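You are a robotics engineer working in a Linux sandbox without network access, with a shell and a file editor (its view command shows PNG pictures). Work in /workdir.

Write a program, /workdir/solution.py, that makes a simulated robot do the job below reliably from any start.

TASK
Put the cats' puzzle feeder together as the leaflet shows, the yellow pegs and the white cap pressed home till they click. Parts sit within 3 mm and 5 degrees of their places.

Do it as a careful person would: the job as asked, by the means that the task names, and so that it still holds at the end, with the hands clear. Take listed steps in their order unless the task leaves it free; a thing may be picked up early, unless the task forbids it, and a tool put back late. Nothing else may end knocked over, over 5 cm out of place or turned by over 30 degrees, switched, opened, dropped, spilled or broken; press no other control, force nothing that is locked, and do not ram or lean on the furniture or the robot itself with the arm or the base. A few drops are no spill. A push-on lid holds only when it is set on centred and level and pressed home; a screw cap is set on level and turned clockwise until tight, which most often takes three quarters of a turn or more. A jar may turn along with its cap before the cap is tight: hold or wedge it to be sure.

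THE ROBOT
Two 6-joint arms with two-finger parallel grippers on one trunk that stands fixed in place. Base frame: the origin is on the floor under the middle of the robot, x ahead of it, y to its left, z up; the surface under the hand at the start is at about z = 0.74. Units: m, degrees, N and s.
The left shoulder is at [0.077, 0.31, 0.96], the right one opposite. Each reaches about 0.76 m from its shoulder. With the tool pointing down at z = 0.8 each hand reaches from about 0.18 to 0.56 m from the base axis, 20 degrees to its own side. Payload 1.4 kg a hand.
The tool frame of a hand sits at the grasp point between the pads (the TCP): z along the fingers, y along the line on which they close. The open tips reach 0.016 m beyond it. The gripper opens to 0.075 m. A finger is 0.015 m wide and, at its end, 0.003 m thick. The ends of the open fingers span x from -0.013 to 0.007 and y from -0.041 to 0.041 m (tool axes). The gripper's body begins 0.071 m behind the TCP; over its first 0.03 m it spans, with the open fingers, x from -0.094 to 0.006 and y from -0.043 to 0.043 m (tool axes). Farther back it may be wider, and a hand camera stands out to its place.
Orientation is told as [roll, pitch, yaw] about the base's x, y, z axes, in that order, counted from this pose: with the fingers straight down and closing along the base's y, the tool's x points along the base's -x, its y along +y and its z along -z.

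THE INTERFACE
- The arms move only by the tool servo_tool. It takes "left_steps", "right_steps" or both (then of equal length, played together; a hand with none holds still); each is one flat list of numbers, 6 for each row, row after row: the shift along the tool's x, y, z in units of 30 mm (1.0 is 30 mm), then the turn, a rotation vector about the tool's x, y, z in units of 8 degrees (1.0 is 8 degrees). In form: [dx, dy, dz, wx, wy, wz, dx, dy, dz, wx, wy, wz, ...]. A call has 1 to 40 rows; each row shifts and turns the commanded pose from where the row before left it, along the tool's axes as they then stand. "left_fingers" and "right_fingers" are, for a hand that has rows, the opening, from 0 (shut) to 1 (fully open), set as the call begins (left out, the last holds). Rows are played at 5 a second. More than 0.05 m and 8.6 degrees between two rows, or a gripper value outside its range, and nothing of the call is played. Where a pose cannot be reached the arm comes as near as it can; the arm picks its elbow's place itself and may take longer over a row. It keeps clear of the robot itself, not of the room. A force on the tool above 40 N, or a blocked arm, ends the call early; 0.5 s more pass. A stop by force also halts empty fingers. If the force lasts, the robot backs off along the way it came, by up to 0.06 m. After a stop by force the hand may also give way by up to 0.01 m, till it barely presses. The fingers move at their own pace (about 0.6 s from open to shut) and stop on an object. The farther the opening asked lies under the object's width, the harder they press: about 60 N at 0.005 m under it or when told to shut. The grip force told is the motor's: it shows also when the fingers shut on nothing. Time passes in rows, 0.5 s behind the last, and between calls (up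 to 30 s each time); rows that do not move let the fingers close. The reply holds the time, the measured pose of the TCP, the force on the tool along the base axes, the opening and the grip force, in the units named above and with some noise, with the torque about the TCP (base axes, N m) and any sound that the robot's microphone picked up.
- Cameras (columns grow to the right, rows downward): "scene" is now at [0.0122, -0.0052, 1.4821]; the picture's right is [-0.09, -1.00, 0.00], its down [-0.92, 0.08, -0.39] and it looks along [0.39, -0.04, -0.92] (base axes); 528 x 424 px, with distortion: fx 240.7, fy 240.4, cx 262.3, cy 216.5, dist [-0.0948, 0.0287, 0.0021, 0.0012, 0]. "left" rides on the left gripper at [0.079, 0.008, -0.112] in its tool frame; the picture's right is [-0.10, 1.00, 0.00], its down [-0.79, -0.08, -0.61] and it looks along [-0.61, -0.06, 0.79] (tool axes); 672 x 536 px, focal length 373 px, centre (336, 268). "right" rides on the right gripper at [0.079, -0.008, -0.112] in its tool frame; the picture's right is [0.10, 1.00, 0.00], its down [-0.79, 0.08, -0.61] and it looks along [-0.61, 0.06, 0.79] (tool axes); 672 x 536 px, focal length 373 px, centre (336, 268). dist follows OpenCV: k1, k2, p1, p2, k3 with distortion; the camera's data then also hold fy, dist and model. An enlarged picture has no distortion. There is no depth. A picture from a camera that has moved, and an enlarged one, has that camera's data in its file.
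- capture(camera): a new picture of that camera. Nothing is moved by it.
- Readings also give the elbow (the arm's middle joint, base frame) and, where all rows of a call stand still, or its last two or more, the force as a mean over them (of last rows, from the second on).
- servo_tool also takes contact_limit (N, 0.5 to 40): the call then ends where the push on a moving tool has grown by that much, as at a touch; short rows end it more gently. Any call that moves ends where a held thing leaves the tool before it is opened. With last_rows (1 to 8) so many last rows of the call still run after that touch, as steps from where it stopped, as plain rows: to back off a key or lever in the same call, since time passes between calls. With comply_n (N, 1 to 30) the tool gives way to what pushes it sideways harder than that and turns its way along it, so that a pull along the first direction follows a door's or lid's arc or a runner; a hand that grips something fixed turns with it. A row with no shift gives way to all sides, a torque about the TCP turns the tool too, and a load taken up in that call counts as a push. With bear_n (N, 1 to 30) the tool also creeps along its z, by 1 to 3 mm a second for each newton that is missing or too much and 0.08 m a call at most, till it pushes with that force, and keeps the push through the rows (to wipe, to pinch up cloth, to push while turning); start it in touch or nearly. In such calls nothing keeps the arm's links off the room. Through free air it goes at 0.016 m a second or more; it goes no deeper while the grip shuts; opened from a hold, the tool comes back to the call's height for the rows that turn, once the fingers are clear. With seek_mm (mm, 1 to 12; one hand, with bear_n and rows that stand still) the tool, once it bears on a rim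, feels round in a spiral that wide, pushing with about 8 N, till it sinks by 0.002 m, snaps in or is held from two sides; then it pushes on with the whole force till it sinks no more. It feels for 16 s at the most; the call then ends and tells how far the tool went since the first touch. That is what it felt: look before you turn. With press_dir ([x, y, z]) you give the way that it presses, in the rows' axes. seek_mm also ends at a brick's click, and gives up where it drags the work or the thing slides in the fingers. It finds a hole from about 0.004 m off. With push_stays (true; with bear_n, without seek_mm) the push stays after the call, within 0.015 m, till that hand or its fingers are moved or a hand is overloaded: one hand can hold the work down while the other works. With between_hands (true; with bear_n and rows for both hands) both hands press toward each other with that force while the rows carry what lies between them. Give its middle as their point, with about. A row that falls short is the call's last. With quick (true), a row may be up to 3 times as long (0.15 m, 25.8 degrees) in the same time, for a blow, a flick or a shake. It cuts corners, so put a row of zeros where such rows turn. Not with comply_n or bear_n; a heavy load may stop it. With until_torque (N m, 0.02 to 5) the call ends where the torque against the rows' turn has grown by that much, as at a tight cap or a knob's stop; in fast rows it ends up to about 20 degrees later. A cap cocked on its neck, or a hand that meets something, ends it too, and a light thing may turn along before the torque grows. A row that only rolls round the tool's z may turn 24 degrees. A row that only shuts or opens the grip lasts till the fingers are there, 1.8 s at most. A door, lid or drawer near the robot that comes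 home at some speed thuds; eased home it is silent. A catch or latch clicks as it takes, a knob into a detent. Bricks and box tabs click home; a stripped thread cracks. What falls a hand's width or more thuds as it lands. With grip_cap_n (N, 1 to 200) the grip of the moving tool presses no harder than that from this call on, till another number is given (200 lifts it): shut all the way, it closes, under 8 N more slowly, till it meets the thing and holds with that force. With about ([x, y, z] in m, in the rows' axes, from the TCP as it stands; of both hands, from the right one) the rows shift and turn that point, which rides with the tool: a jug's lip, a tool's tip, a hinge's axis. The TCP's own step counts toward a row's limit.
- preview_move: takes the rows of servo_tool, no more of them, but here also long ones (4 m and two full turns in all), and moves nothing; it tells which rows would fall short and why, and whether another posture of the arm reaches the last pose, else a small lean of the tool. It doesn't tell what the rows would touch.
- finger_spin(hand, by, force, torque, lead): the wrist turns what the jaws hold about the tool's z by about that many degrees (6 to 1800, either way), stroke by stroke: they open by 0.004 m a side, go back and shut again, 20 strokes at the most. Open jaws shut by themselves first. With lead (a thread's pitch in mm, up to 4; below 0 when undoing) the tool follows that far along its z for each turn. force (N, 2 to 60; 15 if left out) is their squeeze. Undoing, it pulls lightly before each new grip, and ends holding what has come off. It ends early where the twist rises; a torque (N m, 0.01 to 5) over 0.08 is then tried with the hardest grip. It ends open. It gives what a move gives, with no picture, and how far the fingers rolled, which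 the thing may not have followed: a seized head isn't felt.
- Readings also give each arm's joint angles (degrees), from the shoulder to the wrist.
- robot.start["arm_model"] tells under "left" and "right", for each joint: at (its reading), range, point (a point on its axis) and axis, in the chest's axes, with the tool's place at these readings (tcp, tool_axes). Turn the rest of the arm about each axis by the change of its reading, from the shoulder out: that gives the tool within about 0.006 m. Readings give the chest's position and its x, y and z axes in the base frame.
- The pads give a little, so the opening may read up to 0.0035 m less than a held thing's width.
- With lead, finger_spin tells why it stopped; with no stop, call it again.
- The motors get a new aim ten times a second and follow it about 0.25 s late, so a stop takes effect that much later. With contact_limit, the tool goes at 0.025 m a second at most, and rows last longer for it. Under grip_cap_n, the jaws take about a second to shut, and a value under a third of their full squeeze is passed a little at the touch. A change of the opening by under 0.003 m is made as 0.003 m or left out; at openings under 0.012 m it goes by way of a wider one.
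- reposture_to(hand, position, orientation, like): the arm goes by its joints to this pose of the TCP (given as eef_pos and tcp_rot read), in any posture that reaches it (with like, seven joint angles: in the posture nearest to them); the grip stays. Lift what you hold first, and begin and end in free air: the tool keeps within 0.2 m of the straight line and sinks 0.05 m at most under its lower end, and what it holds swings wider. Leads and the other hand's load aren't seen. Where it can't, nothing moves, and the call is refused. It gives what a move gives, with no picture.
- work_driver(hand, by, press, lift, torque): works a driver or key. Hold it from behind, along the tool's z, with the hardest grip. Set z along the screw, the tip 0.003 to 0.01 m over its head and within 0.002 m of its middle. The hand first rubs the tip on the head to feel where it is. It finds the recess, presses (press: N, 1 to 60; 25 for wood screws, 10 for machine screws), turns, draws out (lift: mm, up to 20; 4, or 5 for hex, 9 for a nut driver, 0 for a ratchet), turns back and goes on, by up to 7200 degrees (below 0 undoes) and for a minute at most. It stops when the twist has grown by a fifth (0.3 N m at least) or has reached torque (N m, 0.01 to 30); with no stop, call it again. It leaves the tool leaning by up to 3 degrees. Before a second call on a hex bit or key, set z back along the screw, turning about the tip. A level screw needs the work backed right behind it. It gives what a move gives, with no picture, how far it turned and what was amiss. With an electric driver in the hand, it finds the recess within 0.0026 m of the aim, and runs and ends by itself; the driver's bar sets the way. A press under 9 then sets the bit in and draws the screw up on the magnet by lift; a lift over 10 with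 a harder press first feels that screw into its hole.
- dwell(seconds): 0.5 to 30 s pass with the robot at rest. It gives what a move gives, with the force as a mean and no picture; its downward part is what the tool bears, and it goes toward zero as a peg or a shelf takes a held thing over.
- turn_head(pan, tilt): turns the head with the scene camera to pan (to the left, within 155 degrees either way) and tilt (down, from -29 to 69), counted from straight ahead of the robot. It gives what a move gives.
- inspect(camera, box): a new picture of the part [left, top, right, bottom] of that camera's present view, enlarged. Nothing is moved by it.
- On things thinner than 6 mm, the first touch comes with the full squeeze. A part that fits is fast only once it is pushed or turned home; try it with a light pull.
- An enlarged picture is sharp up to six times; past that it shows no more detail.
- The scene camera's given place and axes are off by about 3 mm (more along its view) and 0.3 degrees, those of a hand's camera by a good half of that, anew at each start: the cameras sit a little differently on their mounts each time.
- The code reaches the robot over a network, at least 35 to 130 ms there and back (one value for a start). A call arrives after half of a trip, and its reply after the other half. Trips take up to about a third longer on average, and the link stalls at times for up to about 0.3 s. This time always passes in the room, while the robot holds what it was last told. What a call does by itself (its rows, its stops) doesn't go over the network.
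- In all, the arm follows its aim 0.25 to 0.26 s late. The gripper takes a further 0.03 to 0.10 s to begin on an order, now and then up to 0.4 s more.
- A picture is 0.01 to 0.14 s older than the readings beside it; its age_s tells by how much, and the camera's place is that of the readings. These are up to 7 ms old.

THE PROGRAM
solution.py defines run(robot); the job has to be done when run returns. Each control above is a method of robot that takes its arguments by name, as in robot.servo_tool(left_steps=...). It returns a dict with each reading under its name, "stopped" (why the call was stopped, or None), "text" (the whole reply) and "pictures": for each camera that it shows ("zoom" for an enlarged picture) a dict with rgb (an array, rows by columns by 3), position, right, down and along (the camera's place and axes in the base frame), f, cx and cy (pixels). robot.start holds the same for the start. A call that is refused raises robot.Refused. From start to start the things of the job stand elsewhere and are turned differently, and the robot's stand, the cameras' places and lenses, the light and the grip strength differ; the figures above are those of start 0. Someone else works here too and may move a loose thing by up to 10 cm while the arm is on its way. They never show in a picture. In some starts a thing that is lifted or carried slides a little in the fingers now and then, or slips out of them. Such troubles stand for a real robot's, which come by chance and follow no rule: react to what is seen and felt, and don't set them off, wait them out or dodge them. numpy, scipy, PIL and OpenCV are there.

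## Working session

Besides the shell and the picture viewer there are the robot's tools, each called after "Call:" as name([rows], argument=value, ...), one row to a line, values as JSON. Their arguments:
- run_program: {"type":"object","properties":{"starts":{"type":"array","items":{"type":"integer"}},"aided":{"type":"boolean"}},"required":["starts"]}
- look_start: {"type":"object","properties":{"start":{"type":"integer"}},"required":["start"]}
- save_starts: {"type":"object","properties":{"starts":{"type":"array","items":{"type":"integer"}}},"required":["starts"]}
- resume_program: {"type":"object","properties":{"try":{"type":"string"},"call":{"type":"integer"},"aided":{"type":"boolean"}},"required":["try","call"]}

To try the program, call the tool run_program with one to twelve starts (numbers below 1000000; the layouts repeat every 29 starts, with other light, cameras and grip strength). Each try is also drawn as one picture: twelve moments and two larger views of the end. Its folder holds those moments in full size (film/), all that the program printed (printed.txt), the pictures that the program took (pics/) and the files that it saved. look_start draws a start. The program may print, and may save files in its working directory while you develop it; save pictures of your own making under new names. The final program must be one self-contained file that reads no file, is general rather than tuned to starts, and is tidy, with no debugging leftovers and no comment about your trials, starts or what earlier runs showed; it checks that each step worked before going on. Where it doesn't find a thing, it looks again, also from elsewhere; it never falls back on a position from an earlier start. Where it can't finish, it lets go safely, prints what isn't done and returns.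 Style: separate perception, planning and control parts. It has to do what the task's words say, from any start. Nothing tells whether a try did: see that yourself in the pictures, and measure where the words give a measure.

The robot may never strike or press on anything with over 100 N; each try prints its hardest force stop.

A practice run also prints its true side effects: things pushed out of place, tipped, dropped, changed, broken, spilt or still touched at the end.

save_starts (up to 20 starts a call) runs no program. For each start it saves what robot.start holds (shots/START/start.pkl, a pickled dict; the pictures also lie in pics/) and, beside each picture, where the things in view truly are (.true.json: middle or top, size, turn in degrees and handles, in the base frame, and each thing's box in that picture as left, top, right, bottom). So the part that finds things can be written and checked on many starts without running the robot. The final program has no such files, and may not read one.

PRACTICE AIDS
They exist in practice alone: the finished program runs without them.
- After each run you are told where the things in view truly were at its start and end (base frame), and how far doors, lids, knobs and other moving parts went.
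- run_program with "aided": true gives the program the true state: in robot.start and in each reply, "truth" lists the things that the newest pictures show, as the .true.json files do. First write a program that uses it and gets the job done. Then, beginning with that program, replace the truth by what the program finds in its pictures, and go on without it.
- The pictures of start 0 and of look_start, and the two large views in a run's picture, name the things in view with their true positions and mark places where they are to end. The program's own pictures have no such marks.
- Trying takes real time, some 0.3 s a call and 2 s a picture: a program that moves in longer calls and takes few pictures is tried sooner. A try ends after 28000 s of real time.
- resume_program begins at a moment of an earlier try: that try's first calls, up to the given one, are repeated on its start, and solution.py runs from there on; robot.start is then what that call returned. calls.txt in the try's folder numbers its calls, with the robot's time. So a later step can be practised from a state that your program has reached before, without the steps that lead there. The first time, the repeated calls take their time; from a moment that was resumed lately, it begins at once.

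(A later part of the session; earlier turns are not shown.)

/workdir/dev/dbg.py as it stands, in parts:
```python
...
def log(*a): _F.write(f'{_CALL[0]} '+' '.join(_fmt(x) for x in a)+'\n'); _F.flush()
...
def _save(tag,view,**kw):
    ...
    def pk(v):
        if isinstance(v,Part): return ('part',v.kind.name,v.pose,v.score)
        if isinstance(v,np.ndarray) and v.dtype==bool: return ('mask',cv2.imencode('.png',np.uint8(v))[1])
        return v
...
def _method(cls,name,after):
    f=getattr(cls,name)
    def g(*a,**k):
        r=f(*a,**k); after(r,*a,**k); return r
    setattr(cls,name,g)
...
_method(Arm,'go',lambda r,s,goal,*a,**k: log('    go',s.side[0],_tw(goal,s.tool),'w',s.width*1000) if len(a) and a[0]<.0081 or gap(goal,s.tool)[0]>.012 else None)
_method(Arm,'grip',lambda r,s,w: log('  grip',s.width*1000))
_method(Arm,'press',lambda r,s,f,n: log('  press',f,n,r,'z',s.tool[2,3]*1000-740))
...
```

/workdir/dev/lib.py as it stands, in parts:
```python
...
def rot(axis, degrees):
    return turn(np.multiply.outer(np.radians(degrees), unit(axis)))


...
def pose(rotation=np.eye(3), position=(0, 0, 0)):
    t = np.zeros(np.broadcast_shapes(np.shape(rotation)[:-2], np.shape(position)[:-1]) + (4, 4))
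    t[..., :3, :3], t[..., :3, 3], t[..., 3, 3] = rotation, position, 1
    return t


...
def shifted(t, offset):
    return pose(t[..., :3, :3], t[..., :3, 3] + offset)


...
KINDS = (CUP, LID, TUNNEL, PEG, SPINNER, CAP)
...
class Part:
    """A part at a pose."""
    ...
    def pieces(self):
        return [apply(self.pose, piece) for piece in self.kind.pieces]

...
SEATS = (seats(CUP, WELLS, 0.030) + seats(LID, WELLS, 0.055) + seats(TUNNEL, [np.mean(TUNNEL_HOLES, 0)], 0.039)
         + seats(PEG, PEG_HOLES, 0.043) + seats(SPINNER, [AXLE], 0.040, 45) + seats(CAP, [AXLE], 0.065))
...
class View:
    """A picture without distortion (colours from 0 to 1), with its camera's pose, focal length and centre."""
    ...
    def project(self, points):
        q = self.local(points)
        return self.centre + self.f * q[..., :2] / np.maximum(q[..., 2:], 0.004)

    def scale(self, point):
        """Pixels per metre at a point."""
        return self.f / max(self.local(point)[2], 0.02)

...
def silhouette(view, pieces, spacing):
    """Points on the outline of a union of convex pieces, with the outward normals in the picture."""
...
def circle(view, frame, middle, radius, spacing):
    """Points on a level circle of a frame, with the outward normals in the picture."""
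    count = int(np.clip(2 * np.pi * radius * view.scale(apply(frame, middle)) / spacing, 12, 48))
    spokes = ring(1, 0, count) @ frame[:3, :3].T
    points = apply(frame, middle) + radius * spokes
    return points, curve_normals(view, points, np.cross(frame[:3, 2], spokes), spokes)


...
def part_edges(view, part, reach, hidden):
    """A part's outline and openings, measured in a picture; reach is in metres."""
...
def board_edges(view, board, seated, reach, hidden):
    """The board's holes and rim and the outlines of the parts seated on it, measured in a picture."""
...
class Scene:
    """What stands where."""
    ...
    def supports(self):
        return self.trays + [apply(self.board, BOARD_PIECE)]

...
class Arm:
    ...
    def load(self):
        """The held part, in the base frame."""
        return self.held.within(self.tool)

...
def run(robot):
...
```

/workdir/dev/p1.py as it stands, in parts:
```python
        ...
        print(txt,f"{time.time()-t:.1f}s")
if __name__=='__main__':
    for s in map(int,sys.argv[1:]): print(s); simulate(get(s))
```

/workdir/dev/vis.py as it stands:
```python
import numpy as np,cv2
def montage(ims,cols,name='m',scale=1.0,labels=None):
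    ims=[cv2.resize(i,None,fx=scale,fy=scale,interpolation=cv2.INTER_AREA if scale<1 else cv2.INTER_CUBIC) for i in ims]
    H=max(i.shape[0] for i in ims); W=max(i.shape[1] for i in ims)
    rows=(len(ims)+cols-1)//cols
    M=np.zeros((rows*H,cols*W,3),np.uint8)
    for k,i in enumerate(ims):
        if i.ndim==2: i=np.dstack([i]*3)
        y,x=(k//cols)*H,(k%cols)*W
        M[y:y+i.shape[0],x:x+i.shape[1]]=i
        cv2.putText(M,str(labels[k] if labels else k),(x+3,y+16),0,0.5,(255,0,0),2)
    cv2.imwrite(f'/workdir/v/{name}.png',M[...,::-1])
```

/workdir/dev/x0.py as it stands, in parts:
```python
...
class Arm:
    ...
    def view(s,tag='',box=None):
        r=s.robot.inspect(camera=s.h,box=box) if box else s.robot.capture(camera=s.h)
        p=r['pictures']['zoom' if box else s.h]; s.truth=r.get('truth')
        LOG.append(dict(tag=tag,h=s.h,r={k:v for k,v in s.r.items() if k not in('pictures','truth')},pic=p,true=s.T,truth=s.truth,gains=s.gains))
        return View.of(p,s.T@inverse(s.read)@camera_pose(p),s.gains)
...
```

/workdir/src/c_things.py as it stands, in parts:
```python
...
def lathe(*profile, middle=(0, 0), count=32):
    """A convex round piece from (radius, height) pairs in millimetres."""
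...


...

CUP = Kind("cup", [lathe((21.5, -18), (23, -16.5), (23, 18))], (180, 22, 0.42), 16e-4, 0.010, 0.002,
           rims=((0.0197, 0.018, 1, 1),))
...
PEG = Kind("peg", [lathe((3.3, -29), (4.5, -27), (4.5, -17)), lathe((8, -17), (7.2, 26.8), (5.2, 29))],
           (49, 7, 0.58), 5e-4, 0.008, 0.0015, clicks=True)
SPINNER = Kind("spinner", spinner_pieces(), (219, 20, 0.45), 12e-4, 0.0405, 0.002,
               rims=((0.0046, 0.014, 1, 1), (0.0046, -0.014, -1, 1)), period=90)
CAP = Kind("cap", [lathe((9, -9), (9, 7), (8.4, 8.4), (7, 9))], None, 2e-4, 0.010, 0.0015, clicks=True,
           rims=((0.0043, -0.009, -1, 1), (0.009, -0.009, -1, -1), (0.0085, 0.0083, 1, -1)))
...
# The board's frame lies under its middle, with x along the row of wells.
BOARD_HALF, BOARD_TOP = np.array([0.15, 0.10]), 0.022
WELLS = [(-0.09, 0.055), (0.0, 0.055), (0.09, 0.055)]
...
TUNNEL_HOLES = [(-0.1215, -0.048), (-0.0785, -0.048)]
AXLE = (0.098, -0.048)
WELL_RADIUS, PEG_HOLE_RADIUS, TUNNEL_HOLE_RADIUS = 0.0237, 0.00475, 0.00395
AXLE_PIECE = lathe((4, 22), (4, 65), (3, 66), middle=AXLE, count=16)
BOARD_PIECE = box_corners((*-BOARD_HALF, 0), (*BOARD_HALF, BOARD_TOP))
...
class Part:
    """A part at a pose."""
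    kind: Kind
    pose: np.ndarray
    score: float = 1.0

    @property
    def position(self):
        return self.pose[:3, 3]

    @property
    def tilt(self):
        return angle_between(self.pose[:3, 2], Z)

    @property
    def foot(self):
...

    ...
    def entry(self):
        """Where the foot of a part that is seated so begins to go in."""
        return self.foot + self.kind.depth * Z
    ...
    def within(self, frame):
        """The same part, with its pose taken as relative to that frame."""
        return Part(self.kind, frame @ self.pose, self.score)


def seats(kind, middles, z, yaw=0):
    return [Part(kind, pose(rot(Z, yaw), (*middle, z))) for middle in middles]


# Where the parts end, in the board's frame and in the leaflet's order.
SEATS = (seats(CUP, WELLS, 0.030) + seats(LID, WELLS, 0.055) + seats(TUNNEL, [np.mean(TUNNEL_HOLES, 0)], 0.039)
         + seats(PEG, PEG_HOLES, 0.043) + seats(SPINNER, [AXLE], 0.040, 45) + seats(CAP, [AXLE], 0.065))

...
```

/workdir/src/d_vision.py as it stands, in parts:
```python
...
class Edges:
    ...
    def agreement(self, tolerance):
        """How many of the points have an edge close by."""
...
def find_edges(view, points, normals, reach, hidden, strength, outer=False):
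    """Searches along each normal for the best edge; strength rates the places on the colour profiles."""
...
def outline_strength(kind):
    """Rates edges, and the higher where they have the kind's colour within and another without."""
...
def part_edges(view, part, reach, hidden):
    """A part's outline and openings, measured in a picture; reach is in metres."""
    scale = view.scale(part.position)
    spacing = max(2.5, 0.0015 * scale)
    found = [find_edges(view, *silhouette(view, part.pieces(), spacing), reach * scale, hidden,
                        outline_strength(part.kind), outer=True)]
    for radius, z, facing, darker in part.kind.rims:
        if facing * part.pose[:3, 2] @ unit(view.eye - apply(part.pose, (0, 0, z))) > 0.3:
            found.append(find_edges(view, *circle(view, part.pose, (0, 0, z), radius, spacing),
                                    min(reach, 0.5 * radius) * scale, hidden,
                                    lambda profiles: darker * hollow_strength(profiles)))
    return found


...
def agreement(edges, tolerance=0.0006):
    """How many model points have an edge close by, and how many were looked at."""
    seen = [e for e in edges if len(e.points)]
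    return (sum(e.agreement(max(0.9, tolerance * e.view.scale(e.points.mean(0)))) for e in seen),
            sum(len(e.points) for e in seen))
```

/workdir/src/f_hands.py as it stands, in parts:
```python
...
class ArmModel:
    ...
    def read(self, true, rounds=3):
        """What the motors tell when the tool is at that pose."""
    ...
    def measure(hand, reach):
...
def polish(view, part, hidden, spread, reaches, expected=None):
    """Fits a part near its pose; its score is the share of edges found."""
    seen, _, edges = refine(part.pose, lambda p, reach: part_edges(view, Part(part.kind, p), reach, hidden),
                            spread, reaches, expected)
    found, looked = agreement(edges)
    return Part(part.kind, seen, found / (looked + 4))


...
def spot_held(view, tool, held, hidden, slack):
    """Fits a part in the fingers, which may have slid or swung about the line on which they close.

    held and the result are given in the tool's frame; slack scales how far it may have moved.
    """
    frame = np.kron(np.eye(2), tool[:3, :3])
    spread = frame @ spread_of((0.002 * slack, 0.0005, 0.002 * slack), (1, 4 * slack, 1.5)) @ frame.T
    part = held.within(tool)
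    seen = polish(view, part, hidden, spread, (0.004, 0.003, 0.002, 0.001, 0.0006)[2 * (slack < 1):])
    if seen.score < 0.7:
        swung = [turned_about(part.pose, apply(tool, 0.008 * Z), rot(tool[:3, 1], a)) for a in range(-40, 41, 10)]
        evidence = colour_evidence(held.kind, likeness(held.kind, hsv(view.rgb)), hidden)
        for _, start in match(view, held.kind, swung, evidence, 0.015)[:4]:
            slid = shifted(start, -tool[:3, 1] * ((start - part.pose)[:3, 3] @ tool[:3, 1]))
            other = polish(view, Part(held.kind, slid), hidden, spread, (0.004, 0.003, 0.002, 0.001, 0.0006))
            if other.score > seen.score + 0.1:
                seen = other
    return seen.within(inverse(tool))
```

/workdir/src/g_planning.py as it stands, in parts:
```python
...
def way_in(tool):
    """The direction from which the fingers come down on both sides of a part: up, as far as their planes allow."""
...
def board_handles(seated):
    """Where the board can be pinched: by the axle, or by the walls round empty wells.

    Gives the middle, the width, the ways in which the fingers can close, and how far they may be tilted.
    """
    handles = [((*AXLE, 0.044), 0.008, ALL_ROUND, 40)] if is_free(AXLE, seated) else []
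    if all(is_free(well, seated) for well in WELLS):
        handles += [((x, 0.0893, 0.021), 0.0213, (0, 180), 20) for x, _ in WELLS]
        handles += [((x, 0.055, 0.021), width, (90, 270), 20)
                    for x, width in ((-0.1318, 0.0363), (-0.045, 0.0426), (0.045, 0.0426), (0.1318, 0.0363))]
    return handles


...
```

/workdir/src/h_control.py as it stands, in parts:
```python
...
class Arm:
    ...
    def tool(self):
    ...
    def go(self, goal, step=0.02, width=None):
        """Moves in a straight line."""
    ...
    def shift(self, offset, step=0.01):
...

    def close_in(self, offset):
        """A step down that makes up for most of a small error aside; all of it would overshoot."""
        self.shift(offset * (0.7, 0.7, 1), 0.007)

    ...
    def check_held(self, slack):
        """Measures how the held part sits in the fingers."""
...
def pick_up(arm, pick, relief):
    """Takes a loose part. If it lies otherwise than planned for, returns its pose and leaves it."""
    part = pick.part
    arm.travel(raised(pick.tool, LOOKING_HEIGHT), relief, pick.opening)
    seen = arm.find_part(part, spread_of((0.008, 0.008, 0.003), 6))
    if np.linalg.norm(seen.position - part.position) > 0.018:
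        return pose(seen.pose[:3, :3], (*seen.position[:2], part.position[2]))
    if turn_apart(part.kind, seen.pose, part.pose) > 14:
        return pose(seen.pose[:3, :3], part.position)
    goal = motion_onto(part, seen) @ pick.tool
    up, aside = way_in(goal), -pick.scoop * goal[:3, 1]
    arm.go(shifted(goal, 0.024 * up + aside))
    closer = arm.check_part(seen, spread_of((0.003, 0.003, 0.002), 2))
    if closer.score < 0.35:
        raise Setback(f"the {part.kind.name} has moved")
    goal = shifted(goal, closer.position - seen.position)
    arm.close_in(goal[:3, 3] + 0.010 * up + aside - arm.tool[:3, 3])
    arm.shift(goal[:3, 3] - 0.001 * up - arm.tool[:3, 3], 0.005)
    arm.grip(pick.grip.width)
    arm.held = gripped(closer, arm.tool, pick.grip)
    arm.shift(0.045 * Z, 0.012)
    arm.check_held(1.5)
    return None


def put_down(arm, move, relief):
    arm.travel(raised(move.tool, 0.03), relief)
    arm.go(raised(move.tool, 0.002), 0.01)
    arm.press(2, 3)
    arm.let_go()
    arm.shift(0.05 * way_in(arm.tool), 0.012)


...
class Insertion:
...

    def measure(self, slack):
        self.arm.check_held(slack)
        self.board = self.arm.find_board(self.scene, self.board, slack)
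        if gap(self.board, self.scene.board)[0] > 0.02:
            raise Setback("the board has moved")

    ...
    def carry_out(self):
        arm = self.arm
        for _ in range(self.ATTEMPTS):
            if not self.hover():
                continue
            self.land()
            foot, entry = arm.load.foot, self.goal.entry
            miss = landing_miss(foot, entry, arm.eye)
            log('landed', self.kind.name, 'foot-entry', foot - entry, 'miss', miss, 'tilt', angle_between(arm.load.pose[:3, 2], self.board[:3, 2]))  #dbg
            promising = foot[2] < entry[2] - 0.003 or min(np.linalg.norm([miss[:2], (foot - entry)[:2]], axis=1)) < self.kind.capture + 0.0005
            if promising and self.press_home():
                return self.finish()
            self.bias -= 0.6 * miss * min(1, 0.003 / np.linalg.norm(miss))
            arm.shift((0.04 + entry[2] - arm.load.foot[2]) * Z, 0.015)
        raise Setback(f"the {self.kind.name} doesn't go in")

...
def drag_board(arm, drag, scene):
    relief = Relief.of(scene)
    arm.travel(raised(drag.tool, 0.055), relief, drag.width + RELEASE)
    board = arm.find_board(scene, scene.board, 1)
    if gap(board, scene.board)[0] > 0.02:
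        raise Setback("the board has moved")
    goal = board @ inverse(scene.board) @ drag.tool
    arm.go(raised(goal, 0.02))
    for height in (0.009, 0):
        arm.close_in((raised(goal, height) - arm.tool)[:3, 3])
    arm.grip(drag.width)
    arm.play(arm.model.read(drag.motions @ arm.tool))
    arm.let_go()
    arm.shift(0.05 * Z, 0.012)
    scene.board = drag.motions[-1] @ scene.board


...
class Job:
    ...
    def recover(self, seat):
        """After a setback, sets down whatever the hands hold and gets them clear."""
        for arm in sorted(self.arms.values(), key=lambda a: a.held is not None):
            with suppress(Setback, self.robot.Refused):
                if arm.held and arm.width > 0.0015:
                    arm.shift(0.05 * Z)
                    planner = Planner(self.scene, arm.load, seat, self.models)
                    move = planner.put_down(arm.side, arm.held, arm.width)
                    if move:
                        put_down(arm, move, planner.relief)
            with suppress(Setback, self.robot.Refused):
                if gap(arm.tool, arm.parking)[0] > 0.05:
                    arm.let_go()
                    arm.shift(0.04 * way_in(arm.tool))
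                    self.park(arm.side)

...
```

```bash
cd /workdir && cat /tmp/ps.txt | cut -c1-150; ls runs/013_start3 | wc -l; head -75 runs/013_start3/log.txt | cut -c1-170; grep -n "landed\|finish\|SETBACK\|SURVEY\|board \[\|END" runs/013_start3/log.txt | sed -n 14,75p | cut -c1-150
```

```text
USER       PID %CPU %MEM    VSZ   RSS TTY      STAT START   TIME COMMAND
root         1  0.3  0.3  66352 13972 ?        S<Ll 10:43   0:21 /process_api --firecracker-init --addr 0.0.0.0:2024 --max-ws-buffer-size 32768 --bloc
root       927  0.2  0.0      0     0 ?        I    10:51   0:14 [kdamond.0]
root       443  0.0  0.0   1392  1096 ?        S    10:43   0:00 line_io_tools/binary_backend --uid 1000 --gid 1000 --startup-timeout 60 --env {"AWS_C
               total        used        free      shared  buff/cache   available
Mem:            3984         325        3550          13         328        3659
Swap:              0           0           0
172
2   fingers [-0.7 1.0 -1.6]
5   fingers [-0.2 1.5 1.8]
24 SURVEY real 24 cpu 9 sim 11 [433.8 0.5] -66.18 seated 0 loose 13 trays 4
26   board [-1.4 -0.4 6.9 | -0.2 0.3 2.6] share 0.97
28   board [-1.3 -1.0 0.6 | -0.0 -0.0 -0.2] share 0.96
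30   board [1.3 -0.6 0.0 | -0.2 0.0 0.3] share 0.96
32   board [-0.9 -1.8 0.4 | -0.1 0.1 -0.1] share 0.96
35   board [-7.1 -12.4 2.6 | -1.5 3.7 -0.7] share 0.93
37   board [0.9 -2.5 -0.2 | -0.9 0.1 -0.3] share 0.91
39   board [-0.2 -0.7 0.2 | -0.2 0.3 0.3] share 0.92
41   board [-0.1 -0.9 -5.6 | 0.3 0.3 -0.1] share 0.88
42 DRAG left r0.46 tilt0 spin-39 lean-0 m20 21.30 [390.2 22.1] -44.75
44   board [-1.6 2.3 -1.0 | 0.3 0.1 -0.1] share 0.95
46     go l [0.3 0.5 -0.6 | 0.0 -0.0 -0.0] w 37.10
47     go l [-0.4 -0.0 -0.7 | 0.0 0.1 -0.0] w 37.10
48   grip 20.90
60 SURVEY real 90 cpu 18 sim 80 [405.7 9.5] -47.74 seated 0 loose 13 trays 4
60 PICK cup [455.9 266.4 764.0] t 0.43 merit -0.02 left r0.39 tilt20 spin-1 lean-0 m45 (0, 0, 8, 0, 9, 0, 8, 20, 0) w46+14 scoop0
62   part cup [0.5 2.1 -6.4] turn 0.53 score 0.94
64   check cup [-0.0 0.8 -0.6] turn 0.07 score 0.89
65     go l [-0.6 -0.1 0.6 | -0.1 0.1 -0.1] w 59.90
66     go l [0.0 0.8 0.3 | 0.1 0.1 0.0] w 59.90
67   grip 44.60
69   held cup [-0.0 -0.1 0.4 | -0.1 -0.1 -0.4] score 0.89
69 ONWARD Seating -0.08 left r0.55 tilt20 spin-2 lean-1 m14 [504.5 -18.1 784.6]
72   held cup [-0.1 -0.0 0.2 | -0.2 0.0 -0.5] score 0.95
73   board [-0.6 -0.8 -0.0 | -0.1 -0.1 0.1] share 0.89
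75   held cup [0.2 0.0 -0.3 | -0.1 0.1 -0.1] score 0.96
76   board [-0.7 0.1 -0.0 | -0.0 0.0 -0.0] share 0.87
77     go l [0.0 1.7 -1.1 | 0.0 0.1 0.0] w 44.60
78     go l [-0.9 -0.7 0.8 | -0.1 -0.1 -0.2] w 44.60
79   press 4 5 False z 39.65
80   held cup [0.8 0.0 -0.9 | 0.0 0.3 0.1] score 0.61
81   board [-0.4 -0.5 -0.3 | -0.0 0.0 -0.1] share 0.90
81 landed cup foot-entry [-0.4 0.8 -13.8] miss [-11.6 10.7 0.0] tilt 0.32
82   press 8 7 False z 38.86
83   held cup [0.2 -0.0 -0.2 | 0.0 0.1 0.1] score 0.63
84   board [-0.1 -0.4 -0.9 | -0.0 0.1 0.0] share 0.89
86     go l [-4.1 3.2 -21.6 | 0.9 1.3 0.0] w 60.70
87   board [-0.2 -0.3 1.4 | -0.0 0.1 -0.1] share 0.49
88   check cup [0.5 0.0 -3.8] turn 0.10 score 0.70
88 finish cup [0.5 0.0 -3.8] 0.10 0.70
98 SURVEY real 146 cpu 26 sim 122 [405.7 9.5] -47.74 seated 1 loose 12 trays 4
98 PICK cup [528.7 282.9 764.1] t 0.54 merit -0.00 left r0.47 tilt11 spin-2 lean-0 m25 (0, 0, 8, 0, 9, 0, 8, 10, 0) w46+14 scoop0
100   part cup [0.5 2.1 -5.9] turn 0.33 score 0.98
102   check cup [-0.0 1.3 -0.5] turn 0.08 score 0.98
103     go l [-0.1 -1.0 1.0 | 0.0 -0.1 -0.1] w 60.70
104     go l [-0.2 -0.9 -0.5 | 0.0 0.1 0.1] w 60.70
105   grip 44.80
107   held cup [0.5 -0.1 0.2 | -0.0 -0.0 0.3] score 0.85
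107 ONWARD Seating -0.00 left r0.46 tilt10 spin1 lean0 m26 [445.7 47.1 784.1]
109   held cup [-0.1 -0.0 0.1 | 0.0 -0.0 0.3] score 0.86
110   board [-0.4 1.0 -0.2 | 0.1 -0.0 0.0] share 0.89
112   held cup [0.1 0.0 -0.2 | 0.1 0.1 0.3] score 0.88
113   board [-0.4 -0.3 -0.5 | -0.0 0.0 -0.1] share 0.78
114     go l [0.6 0.2 -0.0 | -0.2 -0.1 -0.1] w 44.80
115     go l [0.0 -0.4 -1.2 | 0.0 0.1 -0.0] w 44.80
116   press 4 5 False z 39.43
117   held cup [0.6 0.0 -0.6 | 0.1 0.5 0.4] score 0.64
118   board [-1.5 -1.3 0.1 | -0.0 -0.0 -0.1] share 0.81
118 landed cup foot-entry [0.8 0.2 -13.8] miss [-8.1 6.7 0.0] tilt 0.28
119   press 8 7 False z 38.67
120   held cup [0.1 0.0 -0.1 | 0.1 0.1 0.4] score 0.64
121   board [0.2 0.0 -0.5 | 0.0 0.0 -0.0] share 0.81
123     go l [-1.7 1.2 -21.0 | 0.2 0.4 -0.0] w 60.80
124   board [0.8 0.6 1.1 | -0.0 -0.0 0.0] share 0.45
125   check cup [-0.0 0.6 -3.8] turn 0.24 score 0.72
125 finish cup [-0.0 0.6 -3.8] 0.24 0.72
135 SURVEY real 195 cpu 33 sim 161 [405.7 9.5] -47.73 seated 2 loose 11 trays 4
135 PICK cup [610.8 282.6 763.7] t 0.85 merit -0.07 left r0.55 tilt30 spin-29 lean-16 m22 (0, 0, 8, 0, 9, 0, 8, 30, 0) w46+14 scoop0
137   part cup [3.7 0.7 -6.5] turn 1.24 score 0.98
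139   check cup [-0.8 1.1 -0.5] turn 0.16 score 0.97
140     go l [1.4 1.6 1.8 | -0.0 -0.1 0.1] w 60.80
141     go l [0.4 0.3 1.0 | 0.0 -0.1 -0.1] w 60.80
142   grip 44.50
34:81   board [-0.4 -0.5 -0.3 | -0.0 0.0 -0.1] share 0.90
35:81 landed cup foot-entry [-0.4 0.8 -13.8] miss [-11.6 10.7 0.0] tilt 0.32
38:84   board [-0.1 -0.4 -0.9 | -0.0 0.1 0.0] share 0.89
40:87   board [-0.2 -0.3 1.4 | -0.0 0.1 -0.1] share 0.49
42:88 finish cup [0.5 0.0 -3.8] 0.10 0.70
43:98 SURVEY real 146 cpu 26 sim 122 [405.7 9.5] -47.74 seated 1 loose 12 trays 4
53:110   board [-0.4 1.0 -0.2 | 0.1 -0.0 0.0] share 0.89
55:113   board [-0.4 -0.3 -0.5 | -0.0 0.0 -0.1] share 0.78
60:118   board [-1.5 -1.3 0.1 | -0.0 -0.0 -0.1] share 0.81
61:118 landed cup foot-entry [0.8 0.2 -13.8] miss [-8.1 6.7 0.0] tilt 0.28
64:121   board [0.2 0.0 -0.5 | 0.0 0.0 -0.0] share 0.81
66:124   board [0.8 0.6 1.1 | -0.0 -0.0 0.0] share 0.45
68:125 finish cup [-0.0 0.6 -3.8] 0.24 0.72
69:135 SURVEY real 195 cpu 33 sim 161 [405.7 9.5] -47.73 seated 2 loose 11 trays 4
79:147   board [-2.0 -1.6 -0.6 | -0.3 0.3 -0.2] share 0.48
81:150   board [0.1 0.4 0.2 | -0.0 0.0 0.1] share 0.55
86:155   board [-0.4 -0.2 0.1 | -0.0 -0.0 -0.0] share 0.63
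87:155 landed cup foot-entry [-0.9 -0.0 -13.8] miss [-0.9 20.3 0.0] tilt 0.68
90:158   board [-0.4 -0.4 -0.6 | 0.0 -0.0 -0.1] share 0.62
92:161   board [0.4 -0.0 0.8 | 0.0 0.0 0.0] share 0.45
93:161 SETBACK the left hand doesn't see the board where it was
94:172 SURVEY real 253 cpu 41 sim 202 [405.7 9.5] -47.73 seated 3 loose 10 trays 4
104:184   board [0.0 -0.0 -1.1 | -0.6 -0.1 0.2] share 0.51
106:187   board [1.0 0.3 0.3 | -0.0 0.0 -0.2] share 0.50
111:192   board [-0.8 -0.4 -1.3 | 0.0 -0.0 -0.2] share 0.54
112:192 landed lid foot-entry [2.4 -0.5 -8.6] miss [-4.9 5.8 0.0] tilt 0.08
115:195   board [0.3 0.1 -0.6 | -0.1 -0.0 0.1] share 0.55
117:198   board [0.4 0.0 1.2 | 0.0 0.2 -0.2] share 0.61
119:199 finish lid [1.3 -0.4 -0.8] 0.63 0.86
120:209 SURVEY real 308 cpu 49 sim 241 [405.7 9.5] -47.73 seated 4 loose 9 trays 4
124:213 SETBACK the lid has moved
125:224 SURVEY real 331 cpu 54 sim 259 [405.7 9.6] -47.73 seated 4 loose 9 trays 4
135:236   board [-0.2 0.7 0.6 | 0.3 0.0 0.1] share 0.60
137:239   board [0.3 0.4 -0.5 | 0.1 0.0 0.1] share 0.65
142:244   board [-1.0 -0.7 -0.1 | 0.0 -0.0 -0.0] share 0.67
143:244 landed lid foot-entry [0.3 -0.6 -9.6] miss [-5.1 9.1 0.0] tilt 1.10
146:247   board [-0.4 -0.4 -0.5 | 0.0 -0.0 -0.1] share 0.65
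148:250   board [0.5 0.0 0.7 | -0.0 0.0 -0.1] share 0.66
150:251 finish lid [1.3 -1.4 -2.1] 0.83 0.86
151:261 SURVEY real 388 cpu 62 sim 297 [405.7 9.5] -47.74 seated 5 loose 8 trays 4
161:273   board [-0.7 -0.5 -0.6 | -0.0 0.1 -0.0] share 0.45
162:273 SETBACK the left hand doesn't see the board where it was
164:290 SURVEY real 435 cpu 69 sim 336 [405.7 9.5] -47.74 seated 5 loose 8 trays 4
174:302   board [-0.4 0.6 -0.6 | 0.2 0.1 0.0] share 0.67
176:305   board [-0.1 0.9 0.2 | 0.0 0.0 0.1] share 0.72
181:310   board [-0.7 -0.8 -0.1 | -0.1 0.0 -0.1] share 0.74
182:310 landed lid foot-entry [2.3 1.3 -2.9] miss [0.4 2.7 0.0] tilt 0.76
184:314   board [-0.4 -0.8 0.3 | 0.0 0.0 -0.2] share 0.70
186:317   board [-0.3 0.1 -0.2 | 0.1 0.0 0.0] share 0.71
191:322   board [-0.0 0.3 0.1 | -0.0 0.0 0.0] share 0.72
192:322 landed lid foot-entry [0.1 -2.9 -9.8] miss [-6.4 2.0 0.0] tilt 0.45
195:325   board [-0.1 -0.2 -0.4 | 0.0 0.0 -0.0] share 0.72
197:328   board [0.2 0.1 0.8 | -0.0 -0.0 -0.0] share 0.59
199:329 finish lid [-0.4 -1.9 -2.2] 0.71 0.96
200:339 SURVEY real 506 cpu 77 sim 381 [405.7 9.4] -47.74 seated 6 loose 7 trays 4
211:354   board [-0.8 -2.3 1.2 | -0.4 -0.2 0.0] share 0.39
212:354 SETBACK the right hand doesn't see the board where it was
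214:371 SURVEY real 559 cpu 81 sim 422 [405.7 9.4] -47.74 seated 6 loose 7 trays 4
224:386   board [-0.1 -2.9 1.4 | -0.4 -0.2 -0.0] share 0.40
225:386 SETBACK the right hand doesn't see the board where it was
227:403 SURVEY real 610 cpu 86 sim 460 [405.7 9.5] -47.74 seated 6 loose 7 trays 4
237:418   board [-0.9 -2.0 1.4 | -0.4 -0.2 0.1] share 0.39
```

```bash
cd /workdir/dev && cat > lk.py <<'E'
from lib import *
from vis import *
import glob,sys,os
K={k.name:k for k in KINDS}
def rd(run,n=None):
    f=run if n is None else sorted(glob.glob(f'/workdir/runs/{run}*/L{n:04d}_*.pkl'))[0]
    d=pickle.load(open(f,'rb')); d['tag']=f.split('_')[-1][:-4]; d['file']=f
    d['view']=View(np.float32(cv2.imdecode(d['jpg'],1))/170,d['camera'],d['f'],d['centre'])
    for k,v in list(d.items()):
        if isinstance(v,tuple) and isinstance(v[0],str): d[k]=Part(K[v[1]],v[2],v[3]) if v[0]=='part' else cv2.imdecode(v[1],0)>0
    if 'seated' in d: d['seated']=[SEATS[i] for i in d['seated']]
    return d
def files(run,tag='*'): return sorted(glob.glob(f'/workdir/runs/{run}*/L*_{tag}.pkl'))
def dots(v,edges,hidden=None,tol=.0006):
    im=np.uint8(np.clip(v.rgb*255,0,255))
    if hidden is not None: im[hidden^(cv2.erode(np.uint8(hidden),np.ones((3,3)))>0)]=(255,0,255)
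    for e in edges:
        if not len(e.points): continue
        t=max(.9,tol*v.scale(e.points.mean(0)))
        for p,d,w in zip(v.project(e.points),e.offsets,e.weights):
            cv2.circle(im,tuple(np.int32(np.rint(p*4))),7,(0,255,0) if w>.5 and abs(d)<t else (255,0,0) if w>.5 else (0,0,255),-1,shift=2)
    return im
def scene_from(d):
    B,parts,trays,walls,table=d['scene']; return Scene(B,d['seated'],[Part(K[n],p) for n,p in parts],trays,walls,table)
def show(d):
    v=d['view']
    if d['tag']=='board': return dots(v,board_edges(v,d['seen'],d['seated'],.0008,d['hidden']),d['hidden'])
    if d['tag']=='survey':
        im=np.uint8(np.clip(v.rgb*255,0,255))
        if d['scene']:
            sc=scene_from(d)
            for pcs in [[p] for p in sc.supports()]+[p.pieces() for p in sc.loose]:
                for p in v.project(silhouette(v,pcs,5)[0]): cv2.circle(im,tuple(np.int32(np.clip(p,-9,9999))),1,(255,0,0),-1)
        return im[:,200:-200]
    if d['tag']=='fingers': return dots(v,[])
    return dots(v,part_edges(v,d['seen'],.0006,d['hidden']),d['hidden'])
if __name__=='__main__':
    a=[x for x in sys.argv[1:] if '=' not in x]; o=dict(x.split('=') for x in sys.argv[1:] if '=' in x)
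    ims=[];lab=[];run=None
    for x in a:
        if '_' in x: run=x+'/../'+x if 0 else x; continue
        ims.append(show(rd(glob.glob(f'/workdir/runs/{run}/L{int(x):04d}_*.pkl')[0]))); lab.append(run[4:].replace('start','')+':'+x)
    montage(ims,int(o.get('c',3)),scale=float(o.get('s',.85)),labels=lab)
E
python3 lk.py 013_start3 87 88 147 213 354 322
```

```text
(no output)
```

View /workdir/v/m.png

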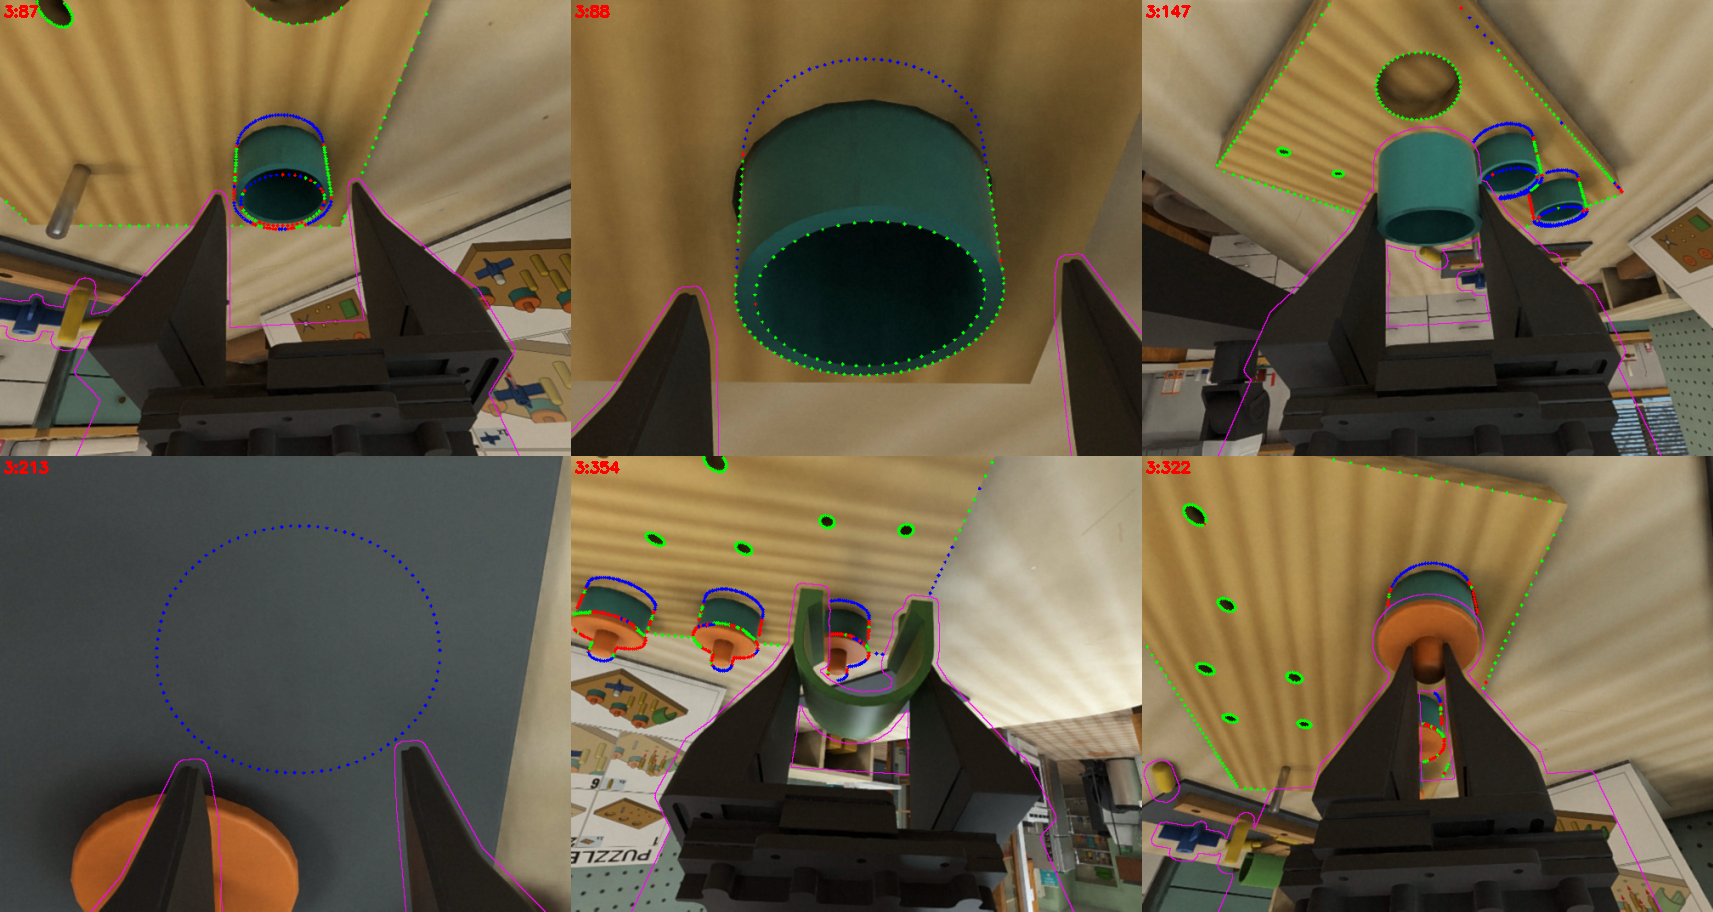

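```bash
cd /workdir && python3 - <<'E'
p='/workdir/src/c_things.py'; s=open(p).read()
s=s.replace("np.array([0.15, 0.10]), 0.022","np.array([0.15, 0.10]), 0.026")
s=s.replace("lathe((4, 22), (4, 65)","lathe((4, 26), (4, 65)")
s=s.replace("(180, 22, 0.42), 16e-4, 0.010, 0.002","(180, 22, 0.42), 16e-4, 0.014, 0.002")
s=s.replace("5e-4, 0.008, 0.0015, clicks=True)","5e-4, 0.012, 0.0015, clicks=True)")
s=s.replace("12e-4, 0.0405, 0.002","12e-4, 0.040, 0.002")
s=s.replace("[np.mean(TUNNEL_HOLES, 0)], 0.039)","[np.mean(TUNNEL_HOLES, 0)], 0.043)").replace("[AXLE], 0.040, 45)","[AXLE], 0.0405, 45)")
s=s.replace('''    score: float = 1.0

''','''    score: float = 1.0
    sunk: float = -1.0  # how much of its foot is hidden in a hole

''')
s=s.replace("return Part(self.kind, frame @ self.pose, self.score)","return replace(self, pose=frame @ self.pose)")
s=s.replace('''    return [Part(kind, pose(rot(Z, yaw), (*middle, z))) for middle in middles]''','''    sunk = -1 if kind in (SPINNER, CAP) else kind.depth
    return [Part(kind, pose(rot(Z, yaw), (*middle, z)), sunk=sunk) for middle in middles]''')
open(p,'w').write(s)
p='/workdir/src/d_vision.py'; s=open(p).read()
s=s.replace('''    found = [find_edges(view, *silhouette(view, part.pieces(), spacing), reach * scale, hidden,
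                        outline_strength(part.kind), outer=True)]
''','''    points, normals = silhouette(view, part.pieces(), spacing)
    shown = (points - part.foot) @ part.pose[:3, 2] > part.sunk - 0.0003
    found = [find_edges(view, points[shown], normals[shown], reach * scale, hidden, outline_strength(part.kind), True)]
''')
s=s.replace('''    """How many model points have an edge close by, and how many were looked at."""
    seen = [e for e in edges if len(e.points)]
    return (sum(e.agreement(max(0.9, tolerance * e.view.scale(e.points.mean(0)))) for e in seen),
            sum(len(e.points) for e in seen))''','''    """How many model points have an edge close by, and how many were looked at; each counts by its trust."""
    seen = [e for e in edges if len(e.points)]
    return (sum(e.trust * e.agreement(max(0.9, tolerance * e.view.scale(e.points.mean(0)))) for e in seen),
            sum(e.trust * len(e.points) for e in seen))''')
open(p,'w').write(s)
p='/workdir/src/f_hands.py'; s=open(p).read()
s=s.replace("lambda p, reach: part_edges(view, Part(part.kind, p), reach, hidden),","lambda p, reach: part_edges(view, replace(part, pose=p), reach, hidden),")
s=s.replace("return Part(part.kind, seen, found / (looked + 4))","return replace(part, pose=seen, score=found / (looked + 4))")
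s=s.replace("polish(view, Part(held.kind, slid), hidden","polish(view, replace(part, pose=slid), hidden")
open(p,'w').write(s)
p='/workdir/src/g_planning.py'; s=open(p).read()
s=s.replace("(*AXLE, 0.044)","(*AXLE, 0.046)").replace("0.0893, 0.021)","0.0893, 0.023)").replace("0.055, 0.021)","0.055, 0.023)")
open(p,'w').write(s)
p='/workdir/src/h_control.py'; s=open(p).read()
s=s.replace('''    def close_in(self, offset):''','''    def rise(self, height, direction=Z):
        """Draws back by that much. After a push, the first of the way only takes the load off."""
        goal = shifted(self.tool, height * direction)
        for _ in range(3):
            if (goal - self.tool)[:3, 3] @ direction > 0.01:
                self.go(goal, 0.012)

    def close_in(self, offset):''')
s=s.replace("arm.shift(0.045 * Z, 0.012)\n    arm.check_held","arm.rise(0.045)\n    arm.check_held")
s=s.replace("arm.shift(0.05 * way_in(arm.tool), 0.012)","arm.rise(0.05, way_in(arm.tool))")
s=s.replace("arm.shift((0.04 + entry[2] - arm.load.foot[2]) * Z, 0.015)","arm.rise(0.04 + entry[2] - arm.load.foot[2])")
s=s.replace("        arm.shift(0.045 * Z, 0.012)\n","        arm.rise(0.045)\n").replace("    arm.shift(0.05 * Z, 0.012)\n","    arm.rise(0.05)\n")
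s=s.replace("arm.shift(0.05 * Z)","arm.rise(0.05)").replace("arm.shift(0.04 * way_in(arm.tool))","arm.rise(0.04, way_in(arm.tool))")
s=s.replace('''    def measure(self, slack):
        self.arm.check_held(slack)''','''    def measure(self, slack):
        if self.seat.sunk > 0:
            self.arm.held.sunk = min(self.goal.entry[2] - self.arm.load.foot[2], self.seat.sunk)
        self.arm.check_held(slack)''')
open(p,'w').write(s)
p='/workdir/dev/dbg.py'; s=open(p).read()
s=s.replace("_method(Arm,'grip'","_method(Arm,'let_go',lambda r,s: log('  let go z',s.tool[2,3]*1000-740))\n_method(Arm,'grip'")
s=s.replace("v.kind.name,v.pose,v.score)","v.kind.name,v.pose,v.score,v.sunk)")
open(p,'w').write(s)
p='/workdir/dev/lk.py'; s=open(p).read()
s=s.replace("Part(K[v[1]],v[2],v[3])","Part(K[v[1]],*v[2:])")
open(p,'w').write(s)
E
python3 dev/build.py dev/dbg.py; cd dev; grep "lid" ../runs/013_start3/log.txt | grep "held\|part\|check" | cut -c1-70 | head -24 | paste - - ; python3 lk.py 013_start3 $(grep "part lid\|check lid" ../runs/013_start3/log.txt | sed -n '1p;3p;8p' | cut -d' ' -f1) $(grep "held lid" ../runs/013_start3/log.txt | sed -n '2p;4p;8p' | cut -d' ' -f1)
```

```text
174   part lid [-0.3 2.1 -3.9] turn 1.64 score 0.97	176   check lid [-0.1 0.9 0.0] turn 0.06 score 0.87
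181   held lid [0.5 -0.1 -1.0 | 0.2 0.1 0.1] score 0.84	183   held lid [-0.1 -0.0 0.5 | 0.1 0.2 0.2] score 0.84
186   held lid [0.2 0.0 0.1 | 0.1 -0.7 -0.2] score 0.84	191   held lid [-0.1 0.0 -0.0 | -0.0 0.7 0.2] score 0.84
194   held lid [0.0 0.0 -0.0 | -0.1 0.1 -0.2] score 0.83	199   check lid [1.3 -0.4 -0.8] turn 0.63 score 0.86
211   part lid [-0.6 2.8 -3.4] turn 0.97 score 0.97	213   check lid [0.0 0.0 0.0] turn 0.00 score 0.00
226   part lid [0.1 1.2 -3.8] turn 0.17 score 0.97	228   check lid [0.2 2.1 -0.4] turn 0.12 score 0.86
233   held lid [1.0 -0.1 0.5 | 0.1 0.5 -0.2] score 0.83	235   held lid [-0.2 0.1 0.2 | -0.1 -0.4 0.0] score 0.71
238   held lid [-0.2 -0.1 0.5 | 0.0 -1.0 0.1] score 0.81	243   held lid [-0.1 -0.0 0.1 | 0.2 0.7 0.0] score 0.83
246   held lid [0.0 -0.0 -0.0 | 0.1 0.1 0.3] score 0.84	251   check lid [1.3 -1.4 -2.1] turn 0.83 score 0.86
263   part lid [2.0 4.1 -4.4] turn 2.11 score 0.92	265   check lid [-0.5 0.2 -0.2] turn 0.74 score 0.82
270   held lid [2.8 -0.1 0.1 | 0.1 -2.4 0.5] score 0.69	272   held lid [-0.9 -0.4 1.8 | 0.3 -1.1 0.1] score 0.62
292   part lid [-0.5 3.9 -3.3] turn 0.84 score 0.97	294   check lid [-0.1 0.5 0.3] turn 0.18 score 0.96
```

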